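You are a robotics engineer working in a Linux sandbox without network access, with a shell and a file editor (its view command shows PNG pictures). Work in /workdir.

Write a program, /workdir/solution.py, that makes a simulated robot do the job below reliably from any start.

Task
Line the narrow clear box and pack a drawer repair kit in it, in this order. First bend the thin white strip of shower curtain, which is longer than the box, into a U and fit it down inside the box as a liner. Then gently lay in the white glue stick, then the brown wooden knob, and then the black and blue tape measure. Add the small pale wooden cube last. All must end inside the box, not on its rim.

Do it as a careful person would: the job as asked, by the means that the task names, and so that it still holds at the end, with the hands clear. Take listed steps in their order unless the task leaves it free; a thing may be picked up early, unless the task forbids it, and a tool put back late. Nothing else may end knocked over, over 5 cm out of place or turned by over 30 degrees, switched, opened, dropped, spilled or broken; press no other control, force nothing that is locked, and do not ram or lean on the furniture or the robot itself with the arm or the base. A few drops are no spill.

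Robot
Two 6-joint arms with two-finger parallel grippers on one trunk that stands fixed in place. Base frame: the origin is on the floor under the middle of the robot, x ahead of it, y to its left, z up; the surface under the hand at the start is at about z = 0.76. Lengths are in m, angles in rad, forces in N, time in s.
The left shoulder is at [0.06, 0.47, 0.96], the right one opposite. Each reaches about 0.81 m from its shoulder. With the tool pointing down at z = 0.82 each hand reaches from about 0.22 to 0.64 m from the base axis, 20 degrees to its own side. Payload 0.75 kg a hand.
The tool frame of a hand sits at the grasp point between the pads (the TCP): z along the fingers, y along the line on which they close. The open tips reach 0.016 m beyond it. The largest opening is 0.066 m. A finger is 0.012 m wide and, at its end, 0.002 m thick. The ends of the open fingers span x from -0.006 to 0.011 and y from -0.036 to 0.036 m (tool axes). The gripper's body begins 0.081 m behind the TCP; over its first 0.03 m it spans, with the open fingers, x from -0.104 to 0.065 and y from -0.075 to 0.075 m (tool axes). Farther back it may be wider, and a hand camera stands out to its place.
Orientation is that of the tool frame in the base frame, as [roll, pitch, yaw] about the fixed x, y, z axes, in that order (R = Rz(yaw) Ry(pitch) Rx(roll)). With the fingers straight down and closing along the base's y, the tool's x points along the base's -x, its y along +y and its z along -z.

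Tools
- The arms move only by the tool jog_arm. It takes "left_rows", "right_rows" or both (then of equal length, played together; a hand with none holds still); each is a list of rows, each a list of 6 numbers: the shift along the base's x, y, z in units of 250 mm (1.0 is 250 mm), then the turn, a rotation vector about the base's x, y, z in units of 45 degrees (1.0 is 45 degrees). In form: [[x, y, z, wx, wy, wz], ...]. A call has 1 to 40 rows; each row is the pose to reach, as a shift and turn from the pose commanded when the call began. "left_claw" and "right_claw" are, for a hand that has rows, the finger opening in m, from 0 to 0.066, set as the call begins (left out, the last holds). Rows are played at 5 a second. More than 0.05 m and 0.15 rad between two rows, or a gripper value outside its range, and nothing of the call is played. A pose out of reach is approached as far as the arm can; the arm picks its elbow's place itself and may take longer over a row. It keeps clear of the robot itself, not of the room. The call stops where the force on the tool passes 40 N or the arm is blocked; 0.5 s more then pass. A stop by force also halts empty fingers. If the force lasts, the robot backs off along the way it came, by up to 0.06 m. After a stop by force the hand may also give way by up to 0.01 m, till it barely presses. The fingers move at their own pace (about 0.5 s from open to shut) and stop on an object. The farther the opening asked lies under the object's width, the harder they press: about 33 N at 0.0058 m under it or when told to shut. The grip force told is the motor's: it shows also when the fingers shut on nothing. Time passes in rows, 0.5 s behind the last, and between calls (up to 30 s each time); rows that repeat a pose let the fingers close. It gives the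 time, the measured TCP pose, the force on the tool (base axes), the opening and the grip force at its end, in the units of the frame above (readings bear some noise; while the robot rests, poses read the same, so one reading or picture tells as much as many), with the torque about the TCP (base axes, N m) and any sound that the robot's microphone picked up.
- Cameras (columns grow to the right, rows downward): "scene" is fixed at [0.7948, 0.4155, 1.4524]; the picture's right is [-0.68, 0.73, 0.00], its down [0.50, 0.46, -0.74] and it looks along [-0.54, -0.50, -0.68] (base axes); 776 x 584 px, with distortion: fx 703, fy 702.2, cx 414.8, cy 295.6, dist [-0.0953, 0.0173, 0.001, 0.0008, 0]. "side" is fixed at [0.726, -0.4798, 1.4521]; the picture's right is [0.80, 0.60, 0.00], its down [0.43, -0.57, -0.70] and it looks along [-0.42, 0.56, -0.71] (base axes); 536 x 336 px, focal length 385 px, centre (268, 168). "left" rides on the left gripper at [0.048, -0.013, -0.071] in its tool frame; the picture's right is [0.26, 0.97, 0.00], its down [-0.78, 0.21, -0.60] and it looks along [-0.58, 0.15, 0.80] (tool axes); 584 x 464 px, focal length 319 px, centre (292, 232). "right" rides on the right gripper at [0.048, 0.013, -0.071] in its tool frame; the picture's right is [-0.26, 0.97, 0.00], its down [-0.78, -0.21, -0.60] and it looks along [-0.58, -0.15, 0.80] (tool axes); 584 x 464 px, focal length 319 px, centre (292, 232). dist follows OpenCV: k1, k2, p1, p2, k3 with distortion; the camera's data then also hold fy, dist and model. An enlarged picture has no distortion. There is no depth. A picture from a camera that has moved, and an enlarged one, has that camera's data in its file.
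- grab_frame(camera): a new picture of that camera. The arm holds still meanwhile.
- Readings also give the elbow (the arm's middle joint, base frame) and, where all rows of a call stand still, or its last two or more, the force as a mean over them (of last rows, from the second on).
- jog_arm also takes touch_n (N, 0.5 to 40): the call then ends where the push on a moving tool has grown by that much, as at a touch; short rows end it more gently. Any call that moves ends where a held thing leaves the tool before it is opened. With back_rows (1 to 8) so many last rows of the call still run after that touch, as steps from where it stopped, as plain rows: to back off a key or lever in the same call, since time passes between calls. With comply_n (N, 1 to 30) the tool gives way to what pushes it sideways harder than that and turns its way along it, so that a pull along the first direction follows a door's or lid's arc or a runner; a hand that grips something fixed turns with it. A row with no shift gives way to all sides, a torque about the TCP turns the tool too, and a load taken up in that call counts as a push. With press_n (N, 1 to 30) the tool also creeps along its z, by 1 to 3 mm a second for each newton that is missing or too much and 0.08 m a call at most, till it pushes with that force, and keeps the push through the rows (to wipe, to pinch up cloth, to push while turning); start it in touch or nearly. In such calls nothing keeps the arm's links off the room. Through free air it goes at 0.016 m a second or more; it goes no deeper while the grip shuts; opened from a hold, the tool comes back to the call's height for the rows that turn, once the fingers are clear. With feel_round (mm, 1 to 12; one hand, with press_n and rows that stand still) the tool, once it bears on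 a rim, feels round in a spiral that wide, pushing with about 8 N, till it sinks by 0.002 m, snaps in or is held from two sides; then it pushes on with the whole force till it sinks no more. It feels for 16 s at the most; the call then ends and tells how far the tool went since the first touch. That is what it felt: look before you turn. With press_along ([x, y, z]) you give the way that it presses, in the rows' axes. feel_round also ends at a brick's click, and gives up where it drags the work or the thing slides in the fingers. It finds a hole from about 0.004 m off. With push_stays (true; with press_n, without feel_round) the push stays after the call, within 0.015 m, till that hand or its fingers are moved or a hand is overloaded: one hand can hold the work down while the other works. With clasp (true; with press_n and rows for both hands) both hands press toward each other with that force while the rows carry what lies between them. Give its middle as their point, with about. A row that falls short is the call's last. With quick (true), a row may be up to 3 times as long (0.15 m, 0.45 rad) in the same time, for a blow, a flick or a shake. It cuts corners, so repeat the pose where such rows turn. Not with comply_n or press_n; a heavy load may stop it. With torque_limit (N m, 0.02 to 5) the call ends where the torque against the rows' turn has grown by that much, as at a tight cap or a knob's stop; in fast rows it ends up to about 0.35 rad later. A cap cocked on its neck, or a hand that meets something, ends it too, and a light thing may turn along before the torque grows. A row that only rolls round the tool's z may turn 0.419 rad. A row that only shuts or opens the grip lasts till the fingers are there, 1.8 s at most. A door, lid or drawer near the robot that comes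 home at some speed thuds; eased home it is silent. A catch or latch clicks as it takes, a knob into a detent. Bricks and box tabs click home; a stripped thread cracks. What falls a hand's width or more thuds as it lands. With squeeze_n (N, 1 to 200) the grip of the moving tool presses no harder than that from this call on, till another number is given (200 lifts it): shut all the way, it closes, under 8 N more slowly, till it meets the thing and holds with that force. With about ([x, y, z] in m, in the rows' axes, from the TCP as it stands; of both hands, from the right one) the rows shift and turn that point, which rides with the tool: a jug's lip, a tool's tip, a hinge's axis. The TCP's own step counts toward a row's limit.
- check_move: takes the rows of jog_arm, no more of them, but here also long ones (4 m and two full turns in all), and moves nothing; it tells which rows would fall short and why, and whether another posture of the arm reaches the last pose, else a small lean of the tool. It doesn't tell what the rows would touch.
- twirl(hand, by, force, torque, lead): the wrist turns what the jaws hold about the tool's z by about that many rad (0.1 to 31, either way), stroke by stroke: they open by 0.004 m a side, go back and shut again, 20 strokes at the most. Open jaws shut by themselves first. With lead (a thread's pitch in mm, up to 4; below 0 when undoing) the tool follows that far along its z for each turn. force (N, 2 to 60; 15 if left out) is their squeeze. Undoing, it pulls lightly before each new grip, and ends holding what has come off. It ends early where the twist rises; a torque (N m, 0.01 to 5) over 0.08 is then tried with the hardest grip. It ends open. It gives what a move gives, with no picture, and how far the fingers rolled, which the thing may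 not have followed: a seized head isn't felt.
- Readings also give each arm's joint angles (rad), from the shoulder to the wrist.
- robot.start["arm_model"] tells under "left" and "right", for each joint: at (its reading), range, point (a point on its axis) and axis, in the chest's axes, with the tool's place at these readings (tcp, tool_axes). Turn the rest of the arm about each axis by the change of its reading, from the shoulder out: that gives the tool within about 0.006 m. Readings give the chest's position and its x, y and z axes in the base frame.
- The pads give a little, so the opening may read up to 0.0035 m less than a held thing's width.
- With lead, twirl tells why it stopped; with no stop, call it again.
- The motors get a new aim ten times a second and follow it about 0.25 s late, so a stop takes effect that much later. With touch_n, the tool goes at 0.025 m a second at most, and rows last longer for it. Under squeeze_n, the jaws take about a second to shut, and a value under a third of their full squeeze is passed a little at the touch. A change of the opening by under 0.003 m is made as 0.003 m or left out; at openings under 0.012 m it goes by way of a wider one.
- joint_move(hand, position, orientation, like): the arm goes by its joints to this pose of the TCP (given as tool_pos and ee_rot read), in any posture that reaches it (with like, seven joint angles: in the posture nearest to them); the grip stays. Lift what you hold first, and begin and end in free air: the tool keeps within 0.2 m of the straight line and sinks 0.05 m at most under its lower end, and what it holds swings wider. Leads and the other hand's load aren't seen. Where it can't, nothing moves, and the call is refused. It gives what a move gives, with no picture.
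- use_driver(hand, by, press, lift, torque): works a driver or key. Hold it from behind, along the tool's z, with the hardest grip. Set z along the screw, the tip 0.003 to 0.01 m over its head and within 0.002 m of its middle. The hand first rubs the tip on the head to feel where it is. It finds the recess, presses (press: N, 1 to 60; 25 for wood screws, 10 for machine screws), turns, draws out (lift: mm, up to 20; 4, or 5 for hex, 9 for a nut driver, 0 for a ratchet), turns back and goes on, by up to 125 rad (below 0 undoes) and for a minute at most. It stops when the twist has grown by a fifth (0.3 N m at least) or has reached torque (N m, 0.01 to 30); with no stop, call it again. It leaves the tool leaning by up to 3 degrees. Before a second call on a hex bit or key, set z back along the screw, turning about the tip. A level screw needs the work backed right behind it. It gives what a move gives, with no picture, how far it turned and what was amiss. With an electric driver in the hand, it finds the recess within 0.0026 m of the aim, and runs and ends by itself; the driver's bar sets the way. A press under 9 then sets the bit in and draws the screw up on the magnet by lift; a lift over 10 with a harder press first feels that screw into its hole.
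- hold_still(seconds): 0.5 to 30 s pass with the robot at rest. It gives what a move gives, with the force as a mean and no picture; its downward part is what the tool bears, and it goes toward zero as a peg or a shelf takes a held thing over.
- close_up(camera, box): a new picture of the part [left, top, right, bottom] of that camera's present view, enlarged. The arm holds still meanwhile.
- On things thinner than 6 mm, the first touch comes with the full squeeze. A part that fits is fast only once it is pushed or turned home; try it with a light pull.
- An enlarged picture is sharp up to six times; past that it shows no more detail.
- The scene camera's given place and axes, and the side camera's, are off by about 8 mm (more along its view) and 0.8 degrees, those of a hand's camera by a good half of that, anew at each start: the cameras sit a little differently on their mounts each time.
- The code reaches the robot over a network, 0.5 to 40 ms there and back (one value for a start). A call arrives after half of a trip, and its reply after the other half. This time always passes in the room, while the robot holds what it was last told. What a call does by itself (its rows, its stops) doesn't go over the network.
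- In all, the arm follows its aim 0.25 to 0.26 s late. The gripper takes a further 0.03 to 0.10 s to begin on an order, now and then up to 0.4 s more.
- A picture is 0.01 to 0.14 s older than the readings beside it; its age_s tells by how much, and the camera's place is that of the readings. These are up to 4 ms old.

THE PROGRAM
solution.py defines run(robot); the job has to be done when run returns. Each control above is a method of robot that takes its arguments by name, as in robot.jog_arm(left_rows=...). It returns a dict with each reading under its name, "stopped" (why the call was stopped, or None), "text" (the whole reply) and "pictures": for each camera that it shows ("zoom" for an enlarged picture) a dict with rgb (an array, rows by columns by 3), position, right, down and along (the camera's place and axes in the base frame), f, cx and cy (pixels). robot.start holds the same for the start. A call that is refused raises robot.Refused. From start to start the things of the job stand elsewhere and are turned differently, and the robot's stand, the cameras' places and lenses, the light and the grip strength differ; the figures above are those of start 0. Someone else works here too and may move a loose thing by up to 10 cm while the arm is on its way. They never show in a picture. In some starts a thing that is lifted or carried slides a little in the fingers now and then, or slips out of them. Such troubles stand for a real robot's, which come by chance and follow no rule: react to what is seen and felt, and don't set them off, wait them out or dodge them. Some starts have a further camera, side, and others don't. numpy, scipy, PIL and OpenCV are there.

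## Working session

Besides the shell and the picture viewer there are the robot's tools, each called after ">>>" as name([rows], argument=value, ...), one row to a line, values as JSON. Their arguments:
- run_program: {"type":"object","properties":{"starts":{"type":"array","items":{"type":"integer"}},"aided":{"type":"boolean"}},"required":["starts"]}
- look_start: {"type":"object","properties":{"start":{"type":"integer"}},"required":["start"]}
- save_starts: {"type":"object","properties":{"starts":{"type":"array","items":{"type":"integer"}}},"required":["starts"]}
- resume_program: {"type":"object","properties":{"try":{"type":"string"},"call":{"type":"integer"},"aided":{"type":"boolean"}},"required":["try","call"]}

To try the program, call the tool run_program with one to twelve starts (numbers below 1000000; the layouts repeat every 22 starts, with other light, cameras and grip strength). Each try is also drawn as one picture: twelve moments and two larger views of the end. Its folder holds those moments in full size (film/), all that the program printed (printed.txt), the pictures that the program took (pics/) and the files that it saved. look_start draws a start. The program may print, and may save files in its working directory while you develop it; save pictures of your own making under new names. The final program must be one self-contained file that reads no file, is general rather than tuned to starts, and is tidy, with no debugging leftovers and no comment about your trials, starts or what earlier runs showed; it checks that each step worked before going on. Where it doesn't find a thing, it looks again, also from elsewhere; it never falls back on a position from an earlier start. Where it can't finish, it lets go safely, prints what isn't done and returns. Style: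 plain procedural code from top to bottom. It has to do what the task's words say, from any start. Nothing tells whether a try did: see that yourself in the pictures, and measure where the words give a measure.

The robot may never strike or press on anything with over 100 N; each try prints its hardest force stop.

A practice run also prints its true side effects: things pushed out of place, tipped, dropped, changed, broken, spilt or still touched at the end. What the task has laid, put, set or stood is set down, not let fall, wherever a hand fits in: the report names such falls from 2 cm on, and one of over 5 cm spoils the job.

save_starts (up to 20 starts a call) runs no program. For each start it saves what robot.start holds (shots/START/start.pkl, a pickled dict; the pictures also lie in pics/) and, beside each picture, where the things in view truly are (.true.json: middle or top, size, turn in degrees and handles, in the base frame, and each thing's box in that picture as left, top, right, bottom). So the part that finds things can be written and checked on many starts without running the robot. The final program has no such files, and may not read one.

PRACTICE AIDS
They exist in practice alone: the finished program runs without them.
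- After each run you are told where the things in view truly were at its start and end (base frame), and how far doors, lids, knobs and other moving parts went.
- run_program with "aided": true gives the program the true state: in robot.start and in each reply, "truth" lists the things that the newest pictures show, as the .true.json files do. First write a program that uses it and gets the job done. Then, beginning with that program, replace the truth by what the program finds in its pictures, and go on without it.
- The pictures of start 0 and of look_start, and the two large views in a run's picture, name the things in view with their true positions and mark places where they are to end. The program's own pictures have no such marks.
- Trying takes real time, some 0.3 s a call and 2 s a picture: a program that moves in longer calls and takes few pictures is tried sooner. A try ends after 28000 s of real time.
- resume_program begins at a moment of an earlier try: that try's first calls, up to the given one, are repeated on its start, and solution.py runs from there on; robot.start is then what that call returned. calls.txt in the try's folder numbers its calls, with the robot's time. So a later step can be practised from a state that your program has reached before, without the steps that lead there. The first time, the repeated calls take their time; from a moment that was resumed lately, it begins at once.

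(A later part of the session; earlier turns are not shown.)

```bash
cd /workdir && cat src/70*.py src/80*.py
```

```text
# ---------------------------------------------------------------- the liner

PINCH = 0.02    # opening from which the strip is gathered up
DRAPE = [   # the fingertips' way along the box, their height over the table, and how far the hand tilts back
    (0.09, 0.26, 1.05), (0.09, 0.195, 1.05), (0.045, 0.176, 0.87), (0.005, 0.156, 0.7), (-0.022, 0.118, 0.5),
    (-0.04, 0.068, 0.26), (-0.057, 0.055, 0.09)]


def at_tips(tips, R):
    return tips - R @ TIP, R


def pinch_pose(name, strip, end, flip, lean):
    """The tool's pose for gathering up one end of the strip, with the corners of the fingertips on the table."""
    along = end * strip["R"][:, 0]
    R = tool_axes(np.arctan2(along[1], along[0]) + flip * np.pi / 2, lean)
    tips = strip["p"] - along * (SHAPES[name][:, 0].max() - 0.012 - PINCH / 2) + 0.005 * abs(np.sin(lean)) * UP
    return at_tips(tips + FLOOR * over_box(tips) * UP, R)


def hang_pose(name, strip, end, flip, lean):
    p, R = pinch_pose(name, strip, end, flip, lean)
    return p + 0.26 * UP + 0.08 * (name == "strip") * end * strip["R"][:, 0], R


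def lengthwise(hand):
    """The direction along the box that leads away from this hand's shoulder."""
    along = state["things"]["box"]["R"][:, 0]
    return -SIDE[hand] * np.sign(along[1]) * along


def drape_poses(hand, flip, lean):
    """The poses that hang the strip's free end past the box's far rim and draw it back down into a U; and their cost."""
    box, away = state["things"]["box"], lengthwise(hand)
    R = tool_axes(np.arctan2(away[1], away[0]) + flip * np.pi / 2, lean)
    poses, total = [], 0.0
    for along, height, tilt in DRAPE:
        options = [(at_tips(box["p"] + along * away + height * UP, turn(np.cross(away, UP) * (tilt + more)) @ R), more)
                   for more in (0.0, 0.15, 0.3, 0.45)]
        costs = [strain(hand, *pose) + (more / 0.2) ** 2 for pose, more in options]
        poses.append(options[np.argmin(costs)][0])
        total += min(costs) / 3
        if total == np.inf:
            break
    return poses, total


def plan_liner(name, missed):
    """The hand, the strip's end, the side of the hand's camera and the lean with which the lining goes best."""
    best, plan, strip, shell = np.inf, None, state["things"][name], hand_points(PINCH)
    for hand, end, flip, lean in itertools.product(HANDS, (1, -1), (1, -1), (0.35, 0.5, 0.25, -0.35)):
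        p, R = pinch_pose(name, strip, end, flip, lean)
        room = clearance(p + shell @ R.T, state["things"])
        cost = ((abs(lean) - 0.35) / 0.05) ** 2 + (max(0.0, 0.008 - room) / 0.002) ** 2 + strain(hand, p, R) + 3 * (lean < 0)
        cost += 20 * sum(np.linalg.norm(p - each) < 0.025 for each in missed)
        if name == "strip":
            cost += 30 * (p[0] > strip["p"][0])      # the near end lies flat and gathers best
        else:
            cost += 40 * (1 - strip["sides"][1 + end])
        if cost < best and room > 0:
            cost += strain(hand, *hang_pose(name, strip, end, flip, lean)) / 3
            cost += min(drape_poses(hand, flip, 0.4 * lean)[1], 100.0)
            if cost < best:
                best, plan = cost, (hand, end, flip, lean)
    if plan is None:
        raise Trouble("no arm reaches an end of the strip")
    return plan


def pinch_strip(name, hand, end, flip, lean):
    """Gather up the strip's end and lift it till it hangs."""
    things = state["things"]
    stand_by(other(hand), things[name]["p"])
    p, R = pinch_pose(name, things[name], end, flip, lean)
    travel(hand, p, R, claw=PINCH)
    go(hand, p + 0.04 * UP, R, within=0.003)
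    if name == "strip" and not still_there(name, [look(hand), look(other(hand))]):
        raise Trouble("the strip is not where it was")
    p, R = pinch_pose(name, things[name], end, flip, lean)
    go(hand, p + 0.015 * UP, R, within=0.0015, step=0.015)
    go(hand, p - 0.007 * UP, R, step=0.005, pressing=True)
    grip(hand, 0.0, rows=6)
    top = hang_pose(name, things[name], end, flip, lean)[0]
    go(hand, p + 0.18 * (top - p), R, step=0.01)
    if gap(hand) < 0.0008:
        grip(hand, PINCH)
        raise Trouble("the fingers did not get a fold of the strip")
    state["held"] = dict(name=name, hand=hand, width=0.0004, home=things[name], flip=flip, lean=lean)
    go(hand, top, R, step=0.02)


def spread_strip():
    """Draw the held strip out flat on a free part of the table, and let it go."""
    held, things, home = state["held"], state["things"], state["spread"]
    hand, end = held["hand"], np.sign(home["R"][0, 0])
    area = np.mgrid[-0.11:0.111:0.01, -0.05:0.051:0.01, 0.01:0.02].reshape(3, -1).T @ home["R"].T
    for shift, lean in itertools.product(np.arange(0, 0.7, 0.02), (held["lean"], 0.6, -0.35)):
        place = dict(home, p=home["p"] + [0, shift, 0])
        p, R = pinch_pose("strip", place, end, held["flip"], lean)
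        poses = [(p + back * end * home["R"][:, 0] + height * UP, R)
                 for back, height in ((0.14, 0.25), (0.14, 0.17), (0.06, 0.08), (0.0, 0.012))]
        if clearance(place["p"] + area, things) > 0.005 and all(strain(hand, *pose) < np.inf for pose in poses):
            break
    else:
        raise Trouble("there is no room to lay the strip down")
    stand_by(other(hand), place["p"])
    rise(hand, 0.25)
    for pose in poses:
        go(hand, *pose, step=0.015)
    state["held"], things[held["name"]] = None, place
    grip(hand, PINCH)


def trace_strip(view, start, end, across):
    """How far across the line from start to end the strip lies at its start, and how clearly both its edges show."""
    offset, drift, sag = (grid.reshape(-1, 1, 1) for grid in np.meshgrid(
        np.arange(-0.045, 0.046, 0.0015), np.arange(-0.01, 0.011, 0.002), np.arange(-0.008, 0.025, 0.008)))
    t = np.linspace(0, 1, 20)[:, None]
    path = start + offset * across + t * (end - start + (drift - 0.6 * offset) * across - sag * UP)
    image = smooth(cue(view, "strip"), view["free"], 1.0)
    inside, outside = (np.array([sample_at(image, project(view, path + side * half * across)) for side in (-1, 1)])
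                       for half in (0.028, 0.032))
    scores = np.tanh((inside - outside) / STEP["strip"]).mean(axis=2)
    best = scores.sum(axis=0).argmax()
    return offset.flat[best], scores[:, best].min()


def skew_on_rim(hand, flip):
    """How far the held strip lies off the middle of the far rim, toward the hand's camera. None if the box is gone."""
    view, (p, R), away = look(other(hand)), tool_pose(hand), lengthwise(hand)
    across, tips = flip * np.cross(UP, away), p + R @ TIP
    rim = state["things"]["box"]["p"] + 0.077 * away + RIM * UP
    offset, clear = trace_strip(view, rim, rim + 0.6 * (tips - rim), across)
    for place in (tips, rim + offset * across + 0.03 * away - 0.05 * UP):
        hide(view, np.array([each + side * 0.03 * across for each in (place, rim + offset * across) for side in (-1, 1)]))
    return (offset, clear) if still_there("box", [view]) else None


def drape(hand, flip, lean):
    """Lay the hanging strip over the box's far rim, lean the hand till it lies straight there, and draw it down."""
    for _ in range(5):
        poses, cost = drape_poses(hand, flip, lean)
        if cost == np.inf:
            raise Trouble("the box is out of the %s arm's reach" % hand)
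        for k, pose in enumerate(poses):
            go(hand, *pose, step=0.009 if k else 0.02, within=0.003 if k in (0, 3, 5, 6) else None)
            if k in (3, 5):
                skew = skew_on_rim(hand, flip)
                if skew is None or (abs(skew[0]) > 0.009 or skew[1] < 0.6 if k == 3 else abs(skew[0]) > 0.018 and skew[1] > 0.6):
                    break
                poses[k + 1:] = drape_poses(hand, flip, lean)[0][k + 1:] or poses[k + 1:]
        else:
            return
        for pose in poses[k - 1::-1]:
            go(hand, *pose, step=0.012)
        if skew is None:
            find_box_again(hand)
        else:
            leans = np.linspace(lean + np.clip(skew[0] / 0.11, -0.25, 0.25), lean, 4)
            lean = next((each for each in leans if drape_poses(hand, flip, each)[1] < np.inf), lean)
    raise Trouble("the strip does not lie straight over the box")


def check_liner(hand):
    """See that the strip runs along the middle of the box's floor."""
    view, away = inspect(hand)[0], lengthwise(hand)
    floor = state["things"]["box"]["p"] + FLOOR * UP
    offset, clear = trace_strip(view, floor + 0.055 * away, floor - 0.015 * away, np.cross(UP, away))
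    if abs(offset) > 0.012 or clear < 0.55:
        raise Trouble("the strip does not lie along the box's floor")


def line_box():
    things, name, missed = state["things"], "strip", []
    state["spread"] = things[name]
    for _ in range(8):
        try:
            hand, end, flip, lean = plan_liner(name, missed)
            missed.append(pinch_pose(name, things[name], end, flip, lean)[0])
            pinch_strip(name, hand, end, flip, lean)
            if name == "strip":
                stand_by(other(hand), things["box"]["p"])
                drape(hand, flip, 0.4 * lean)
                state["held"], things[name] = None, things["box"]
                grip(hand, 0.012, rows=4)
                at, axes = tool_pose(hand)
                go(hand, at + 0.04 * UP, axes, step=0.008)
                return check_liner(hand)
        except Trouble as trouble:
            print("Lining the box:", trouble)
        if state["held"]:
            try:
                spread_strip()
            except Trouble as trouble:
                if state["held"]:
                    raise
                print("Laying the strip down:", trouble)
        name = search(name)
    raise Trouble("the strip could not be laid in")


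# ---------------------------------------------------------------- packing

def take(name, plan):
    """Grip a thing and lift it."""
    hand, hold, things = plan["hand"], plan["hold"], state["things"]
    stand_by(other(hand), things[name]["p"])
    note(name, plan["take"])
    p, R = grip_pose(hold, things[name])
    travel(hand, p, R, claw=plan["take"]["opening"])
    hover = (things[name]["p"] + SHAPES[name] @ things[name]["R"].T)[:, 2].max() - (p + R @ TIP)[2] + 0.015
    go(hand, p + hover * way_out(R), R, within=0.002, step=0.02)
    if not still_there(name, [look(hand)]):
        raise Trouble("the %s is not where it was" % name)
    p, R = grip_pose(hold, things[name])
    go(hand, p + hover * way_out(R), R, within=0.0015, step=0.02)
    go(hand, p + 0.006 * way_out(R), R, within=0.0015, step=0.008)
    go(hand, p, R, step=0.006)
    grip(hand, 0.0, rows=5)
    if abs(gap(hand) - hold["width"]) > 0.005:
        grip(hand, plan["take"]["opening"])
        raise Trouble("the fingers did not shut on the %s" % name)
    state["held"] = dict(hold, name=name, hand=hand, width=gap(hand), home=things[name])
    rise(hand)


def in_fingers():
    """The pose of the held thing."""
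    held = state["held"]
    p, R = tool_pose(held["hand"])
    return dict(p=p - R @ held["R"].T @ held["p"], R=R @ held["R"].T)


def check_hold(views):
    """Where the pictures show that the thing has slid down in the fingers, go by its new place in them."""
    held, thing, ways = state["held"], in_fingers(), np.eye(6)[:3]
    stays = fit(held["name"], views, thing["p"], thing["R"], 0.003, ways)
    slid = fit(held["name"], views, thing["p"] - 0.012 * UP, thing["R"], 0.012, ways * [0.25, 0.25, 1, 1, 1, 1])
    drop = thing["p"][2] - slid["p"][2]
    if shows(held["name"], slid) and drop > 0.004 and slid["clear"] > stays["clear"] - 0.01:
        held["p"] = held["p"] + drop * UP @ thing["R"]


def lower(goal):
    """Let the held thing down toward this pose till something bears it, let go and draw back."""
    held = state["held"]
    hand, (p, R) = held["hand"], grip_pose(held, goal)
    for height in (0.04, 0.027, 0.016, 0.007, 0.0):
        go(hand, p + height * way_out(R), R, step=0.008, pressing=True)
        left = (tool_pose(hand)[0] - p) @ way_out(R)
        if left > height + 0.005:
            go(hand, *tool_pose(hand))
            break
        if height:
            go(hand, p + height * way_out(R), R, within=0.0015)
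    if left > 0.03:
        raise Trouble("something is in the %s's way" % held["name"])
    state["held"], state["things"][held["name"]] = None, goal.get("rest", goal)
    grip(hand, min(gap(hand) + RELEASE, OPEN), rows=4)
    go(hand, p + 0.075 * way_out(R), R, step=0.012)


def set_down(goal):
    """Stand the held thing on the table in this pose."""
    hand, (p, R) = state["held"]["hand"], grip_pose(state["held"], goal)
    stand_by(other(hand), p)
    travel(hand, p, R)
    go(hand, p + 0.05 * way_out(R), R, within=0.003, step=0.015)
    lower(goal)


def put(name):
    """Bring the held thing over its place in the box, see that the box is there, and lower it."""
    held, things = state["held"], state["things"]
    hand = held["hand"]

    def plan():
        goal = best_grip(hand, name, held, box_goals(name, things, state["layout"]), held["width"] + RELEASE, things)
        if goal["cost"] == np.inf:
            raise Trouble("the %s arm can't bring the %s to its place" % (hand, name))
        return goal

    stand_by(other(hand), things["box"]["p"])
    for _ in range(3):
        p, R = grip_pose(held, plan())
        travel(hand, p + 0.07 * way_out(R), R)
        go(hand, p + 0.07 * way_out(R), R, within=0.003, step=0.012)
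        views = [look(other(hand)), look(hand)]
        things[name] = in_fingers()
        if still_there("box", views):
            check_hold(views)
            goal = plan()
            p, R = grip_pose(held, goal)
            go(hand, p + 0.07 * way_out(R), R, within=0.002, step=0.012)
            return lower(goal)
        find_box_again(hand)
    raise Trouble("the box does not stay in its place")


def in_box(name):
    return over_box(middle(name, state["things"][name]))


def check_packed(name, hand):
    """See that a thing that was let go in the box is in it."""
    things, views = state["things"], inspect(hand)
    if name == "stick":     # it hardly shows on the liner, but it would anywhere else
        box = things["box"]["p"][:2]
        astray = find(name, views, box - 0.12, box + 0.12)
        if astray and not over_box(middle(name, astray)):
            search(name)
    elif not still_there(name, views):
        try:
            search(name)
        except Trouble:
            print("The %s was let go in the box and is not on the table, but it does not show clearly." % name)
    if not in_box(name):
        raise Trouble("the %s is not in the box" % name)


def pack(name):
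    things = state["things"]
    for _ in range(7):
        try:
            plan = plan_move(name, things, box_goals(name, things, state["layout"]))
            if in_box(name) and (name != "knob" or plan["cost"] == np.inf):
                return state["packed"].append(name)
            if name == "tape" and fallen(name, things):
                plan = plan_move(name, things, table_goals(name, things))
            if plan["cost"] == np.inf:
                raise Trouble("no arm can bring the %s into the box" % name)
            take(name, plan)
            if name == "tape" and fallen(name, things):
                set_down(plan["put"])
            else:
                put(name)
                check_packed(name, plan["hand"])
                return state["packed"].append(name)
        except Trouble as trouble:
            print("Packing the %s:" % name, trouble)
        if state["held"]:
            set_down(state["held"]["home"])
        search(name)
    raise Trouble("the %s could not be packed" % name)


# ---------------------------------------------------------------- the job

def look_over_table():
    """Calibrate the arms and find the box, the strip and the kit."""
    views = survey()
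    if not calibrate(views):
        views += survey()
        if not calibrate(views):
            raise Trouble("the arms could not be calibrated")
    views = [prepare(view) for view in views]
    for name in ("box", "strip", *TURNS):
        found = find(name, views)
        if found:
            note(name, found)
    for name in ("box", "strip", *TURNS):
        if name not in state["things"] and search(name) != name:
            raise Trouble("the strip does not lie open")


def let_go():
    """Put down what is held, if that can be done, and take both hands away open."""
    steps = [lambda: spread_strip() if state["held"]["name"] in STRIPS else set_down(state["held"]["home"])] * bool(state["held"])
    for step in steps + [lambda hand=hand: (grip(hand, OPEN), rise(hand)) for hand in HANDS]:
        try:
            step()
        except (Trouble, state["robot"].Refused) as trouble:
            print("Letting go:", trouble)
        state["held"] = None


def run(robot):
    state.update(robot=robot, reply=robot.start, things={}, packed=[], held=None)
    for hand in HANDS:
        state[hand] = make_arm(robot.start, hand)
    to_do = ["liner", *TURNS]
    try:
        look_over_table()
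        line_box()
        to_do.remove("liner")
        state["layout"] = min(itertools.product((1, -1), repeat=2), key=packing_cost)
        for name in TURNS:
            pack(name)
            to_do.remove(name)
        for hand in HANDS:
            stand_by(hand, state["things"]["box"]["p"])
        print("The box is lined and packed.")
    except (Trouble, robot.Refused) as trouble:
        let_go()
        print("Stopped, as %s. Not in the box: %s." % (trouble, ", ".join(to_do) or "nothing"))
```

```bash
cd /workdir && cat dev/dbg.py dev/brief.sh dev/mk.sh dev/e21.py dev/t10.py dev/crop.py dev/vv.py dev/t2.py
```

```text
import pickle, time, os, traceback
np.set_printoptions(suppress=True, linewidth=200, precision=4)
LOG = open("log.txt", "w")
TRUE = dict(box="ring box", strip="shower curtain scrap", stick="glue stick", knob="old wooden knob", tape="tape measure", cube="wooden block")
def log(*a):
    print(*a, file=LOG); LOG.flush()
def print(*a, _p=print, **k):
    if "file" in k: return _p(*a, **k)
    log("TROUBLE" if "packed." not in str(a[0]) else "OK", *a)
def dump(name, o):
    pickle.dump(o, open(name, "wb"))
def snap():
    return {k: v for k, v in state.items() if k not in ("robot", "reply")}
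class Spy:
    def __init__(s, r): s.r, s.n, s.start, s.truth = r, 0, r.start, None
    def __getattr__(s, k):
        if k == "Refused": return s.r.Refused
        def f(**a):
            s.n += 1; r = getattr(s.r, k)(**a)
            if "truth" in r and k == "grab_frame": s.truth = {t["name"]: t for t in r["truth"] if "centre" in t}
            if r.get("stopped"): log("STOP call", s.n, r["stopped"], "|", " ".join(l for l in r["text"].split("\n") if not l.startswith(("left_", "right_", "chest", "time_s"))))
            elif "sound" in r["text"] or "microphone" in r["text"] or "heard" in r["text"]: log("SOUND call", s.n, " ".join(l for l in r["text"].split("\n") if not l.startswith(("left_", "right_", "chest", "time_s"))))
            return r
        return f
def wrap(name, show):
    g = globals()[name]
    def f(*a, **k):
        r = g(*a, **k); show(r, *a, **k); return r
    globals()[name] = f
def yaw_of(R): return np.degrees(np.arctan2(R[1, 0], R[0, 0]))
def _move(s, hand, p, R, *a, **k):
    if "table" not in state: return
    at, ax = tool_pose(hand)
    log("  move", hand[0], (p + R @ TIP - state["table"] * UP).round(3), "err", ((at - p) * 1e3).round(1), "%.1f" % np.degrees(np.linalg.norm(turn_of(ax @ R.T))), "F", np.round(state["reply"][hand + "_contact_force"]), "gap", gap(hand), "#%d" % state["robot"].n, s or "")
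wrap("move", _move)
wrap("grip", lambda r, hand, o, **k: log("  grip", hand[0], "%.4f" % o, "gap", gap(hand), "#%d" % state["robot"].n))
COUNT = [0]; CUR = [None]
def _look(v, hand):
    COUNT[0] += 1; v["id"] = COUNT[0]; T = state["robot"].truth
    dump("v%03d.pkl" % COUNT[0], dict({k: x for k, x in v.items() if k not in ("colour", "free", "glare")}, free=np.packbits(v["free"] > 0), truth=T, things={k: dict(x) for k, x in state["things"].items()}, held=state["held"] and dict(state["held"]), cur=CUR[0], tools={h: tool_pose(h) + (gap(h),) for h in HANDS}, call=state["robot"].n))
    o = ""
    if T:
        for n in ["box", state["held"] and state["held"]["name"], CUR[0]][:2 if state["held"] else 3]:
            t = T.get(TRUE.get(n))
            if t and n != "strip": o += " %s %s y%s t%s" % (n, t["centre"], t["yaw"], t["tilt"])
            elif t: o += " strip %s top %s" % (t["centre"], t["top_z"])
    log("  look", COUNT[0], hand[0], o)
wrap("look", _look)
_fit = fit
def fit(name, views, p, R, *a, **k):
    f = _fit(name, views, p, R, *a, **k)
    if not QUIET[0]: log("  fit", name, [v.get("id") for v in views][:6], f["p"].round(4), "y%.1f" % yaw_of(f["R"]), "moved", ((f["p"] - p) * 1e3).round(1), "clear %.2f seen %.2f" % (f["clear"], f["seen"]))
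    return f
QUIET = [False]
_find = find
def find(name, views, *a):
    QUIET[0] = True; f = _find(name, views, *a); QUIET[0] = False
    log("find", name, len(views), f and (f["p"].round(4), round(yaw_of(f["R"]), 1), round(f["clear"], 2), round(f["seen"], 1)))
    return f
def announce(name, before=lambda *a: ""):
    g = globals()[name]
    def f(*a, **k):
        if name not in ("skew_on_rim", "trace_strip"): log(name.upper(), before(*a), "#%d" % state["robot"].n)
        r = g(*a, **k)
        if isinstance(r, (bool, np.bool_, tuple, str)): log(name.upper(), "->", r)
        return r
    globals()[name] = f
for _n in ("spread_strip", "set_down", "plan_liner", "pinch_strip", "skew_on_rim", "trace_strip", "find_box_again", "inspect"): announce(_n)
announce("drape", lambda *a: a); announce("search", lambda n, *a: n); announce("put", lambda *a: a[:3]); announce("lower", lambda g: "room %.4f" % g.get("room", 1))
announce("take", lambda n, p: (n, p["hand"], "lean %.2f" % np.arccos(-p["hold"]["R"][2, 2]), "cost %.1f room %.4f %.4f" % (p["cost"], p["take"]["room"], p["put"]["room"]), state["layout"]))
def _pack(n):
    dump("state_%s.pkl" % n, snap()); CUR[0] = n; return n
announce("pack", _pack); announce("line_box", lambda: _pack("strip"))
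_ch = check_hold
def check_hold(views):
    h = state["held"]; p0, R0 = h["p"].copy(), h["R"].copy(); _ch(views)
    if np.abs(h["p"] - p0).max() > 0: log("SLID", h["name"], ((p0 - h["p"]) * 1e3).round(1), np.degrees(turn_of(h["R"] @ R0.T)).round(0))
def _cal(ok, views): dump("survey.pkl", (None, views)); dump("state.pkl", snap())
wrap("calibrate", _cal)
_run = run
def run(robot):
    try: _run(Spy(robot))
    except Exception: log(traceback.format_exc()); raise
    log("END", state["reply"]["time_s"])
#!/bin/bash
for f in /workdir/runs/$1/log.txt; do echo "== $(basename $(dirname $f))"; grep -E "STOP|TROUBLE|SLID|^SEARCH|TRACE_STRIP|Trouble|Error|FIND_BOX|${2:-XXXX}" $f | sed -E 's/np.float[0-9]+\(([-0-9]*\.[0-9]{0,3})[-0-9e]*\)/\1/g; s/TRACE_STRIP -> //; s/\(the readings.*//; s/; the commanded.*//' | cut -c1-130 | tr '\n' ';'; echo; done
#!/bin/bash
cd /workdir; cat src/[0-9]*.py dev/dbg.py "$@" > solution.py; python3 -m py_compile solution.py

import re
S = int(re.findall(r"start(\d+)", os.getcwd())[-1])
def main(robot):
    global drape
    state.update(robot=robot, reply=robot.start, things={}, packed=[], held=None)
    for hand in HANDS: state[hand] = make_arm(robot.start, hand)
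    look_over_table()
    d0, done = drape, []
    def drape(hand, flip, lean):
        if done: return d0(hand, flip, lean)
        done.append(1); V = S % 6; log("VARIANT", V)
        poses = drape_poses(hand, flip, lean)[0]
        path = line(hand, poses[:1], 0.02)
        if V < 5:
            n = int(len(path) * (0.0, 0.25, 0.5, 0.75, 0.95)[V])
            if n: play(hand, path[:n])
            play(hand, path[n:n + 4], claw=0.01)
        else:
            for k, pose in enumerate(poses[:4]): go(hand, *pose, step=0.009 if k else 0.02)
            grip(hand, 0.01)
        grip(hand, 0.0); go(hand, *tool_pose(hand))
    line_box()
    CUR[0] = "after"
    robot.hold_still(seconds=10); look("right")
_run = main
from vv import *
for d in sorted(glob.glob('/workdir/runs/'+sys.argv[1])):
    F=sorted(glob.glob(d+'/v*.pkl')); V=[load(f) for f in F]
    out={}
    for v in V:
        T=v['truth']
        if not T or 'ring box' not in T or 'shower curtain scrap' not in T or v['held'] or (v['cur']=='strip' and v is not [w for w in V if w['cur']=='strip'][-2]): continue
        t=T['shower curtain scrap']; b=T['ring box']
        c=np.array(t['own_corners']); ya=np.radians(b['yaw']); a=np.array([np.cos(ya),np.sin(ya),0]); a*=np.sign(a[1]); x=np.cross(a,UP)
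        L=np.c_[(c-b['centre'])@a,(c-b['centre'])@x,c[:,2]-0.76]*1e3
        L=L[np.lexsort((L[:,1],L[:,0]>0))]
        out[v['cur']]='%d/%d %d/%d far %d'%(L[0,0],L[0,2],L[1,0],L[1,2],L[2:,2].mean())
    print(d.split('start')[1],' | '.join(k[:5]+' '+o for k,o in out.items()))
from vv import *
ims=[]
for a in sys.argv[3:]:
    d,k=a.split(':'); v=getv('/workdir/runs/'+d,int(k)); b=v['things']['box']; m=project(v,b['p']+0.04*UP).astype(int); h=int(0.13*v['f']/np.linalg.norm(v['C']-b['p']-0.04*UP))
    im=cv2.copyMakeBorder(show(v,stretch=int(sys.argv[2])),300,300,300,300,cv2.BORDER_CONSTANT)
    ims.append(cv2.resize(im[300+m[1]-h:300+m[1]+h,300+m[0]-h:300+m[0]+h],(400,400),interpolation=cv2.INTER_CUBIC))
mont(ims,'/tmp/m.png',int(sys.argv[1]),1500//int(sys.argv[1]))
from lib import *
def getv(d,k):
    v=load('%s/v%03d.pkl'%(d,k)); free=np.unpackbits(v['free'])[:464*584].reshape(464,584).astype(np.float32)
    if 'table' not in state or state.get('dir')!=d: state.update(load(d+'/state.pkl')); state['dir']=d
    state['things']=v['things']; prepare(v); v['free']=free; return v
def show(v,names=(),stretch=False,things=None):
    im=v['rgb'][...,::-1].copy()
    if stretch: im=cv2.cvtColor((128+stretch*cue(v,'strip')).clip(0,255).astype(np.uint8),cv2.COLOR_GRAY2BGR)
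    for n in names:
        t=(things or v['things'])[n]
        for q in project(v,silhouette(v,t['p']+SHAPES[n]@t['R'].T,40)[0]): cv2.circle(im,tuple(np.round(q).clip(-999,9999).astype(int).tolist()),1,(0,0,255),-1)
    return im
if __name__=='__main__':
    ims=[]
    for a in sys.argv[4:]:
        d,k=a.split(':'); v=getv('/workdir/runs/'+d,int(k)); ims.append(show(v,[n for n in sys.argv[2].split(',') if n],int(sys.argv[3])))
    mont(ims,'/tmp/m.png',int(sys.argv[1]),500 if int(sys.argv[1])<4 else 390)
import sys; sys.path.insert(0,'/workdir/dev')
from lib import *
from data import *
NAMES=dict(box='ring box',strip='shower curtain scrap',stick='glue stick',knob='old wooden knob',tape='tape measure',cube='wooden block')
def tyaw(n,t):
    if n=='strip':
        c=np.array(t['own_corners']); d=c[2]-c[1]; return np.degrees(np.arctan2(d[1],d[0]))
    return t['yaw']+(90 if n=='stick' else 0)
def setup(d):
    state.clear(); state.update(load(d+'/state.pkl')); st,views=load(d+'/survey.pkl')
    for v in views: v['C'],v['R']=place_camera(v,state[v['hand']]['error']); prepare(v)
    return views
if __name__=='__main__':
  for d in surveys():
    views=setup(d); s,T=truth_of(d); print('start',s)
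    for n in sys.argv[1:] or NAMES:
        t0=time.time(); t=T[NAMES[n]]
        c=candidates(n,views,(0.2,-0.55),(0.56,0.45),state['table']+(0.009 if n=='stick' else 0))
        t1=time.time()
        F=[fit(n,views,p,R) for p,R in c]
        f=F[0]; per=90 if n=='cube' else 180
        dy=(np.degrees(np.arctan2(f['R'][1,0],f['R'][0,0]))-tyaw(n,t)+per/2)%per-per/2
        print('  %-5s'%n,'err',((f['p']-t['centre'])[:2]*1e3).round(1),'yaw %.1f'%dy,'coarse',((c[0][0]-f['p'])[:2]*1e3).round(0),' '.join('%.2f/%.1f'%(g['clear'],g['seen']) for g in F),'t %.1f %.1f'%(t1-t0,time.time()-t1))
```

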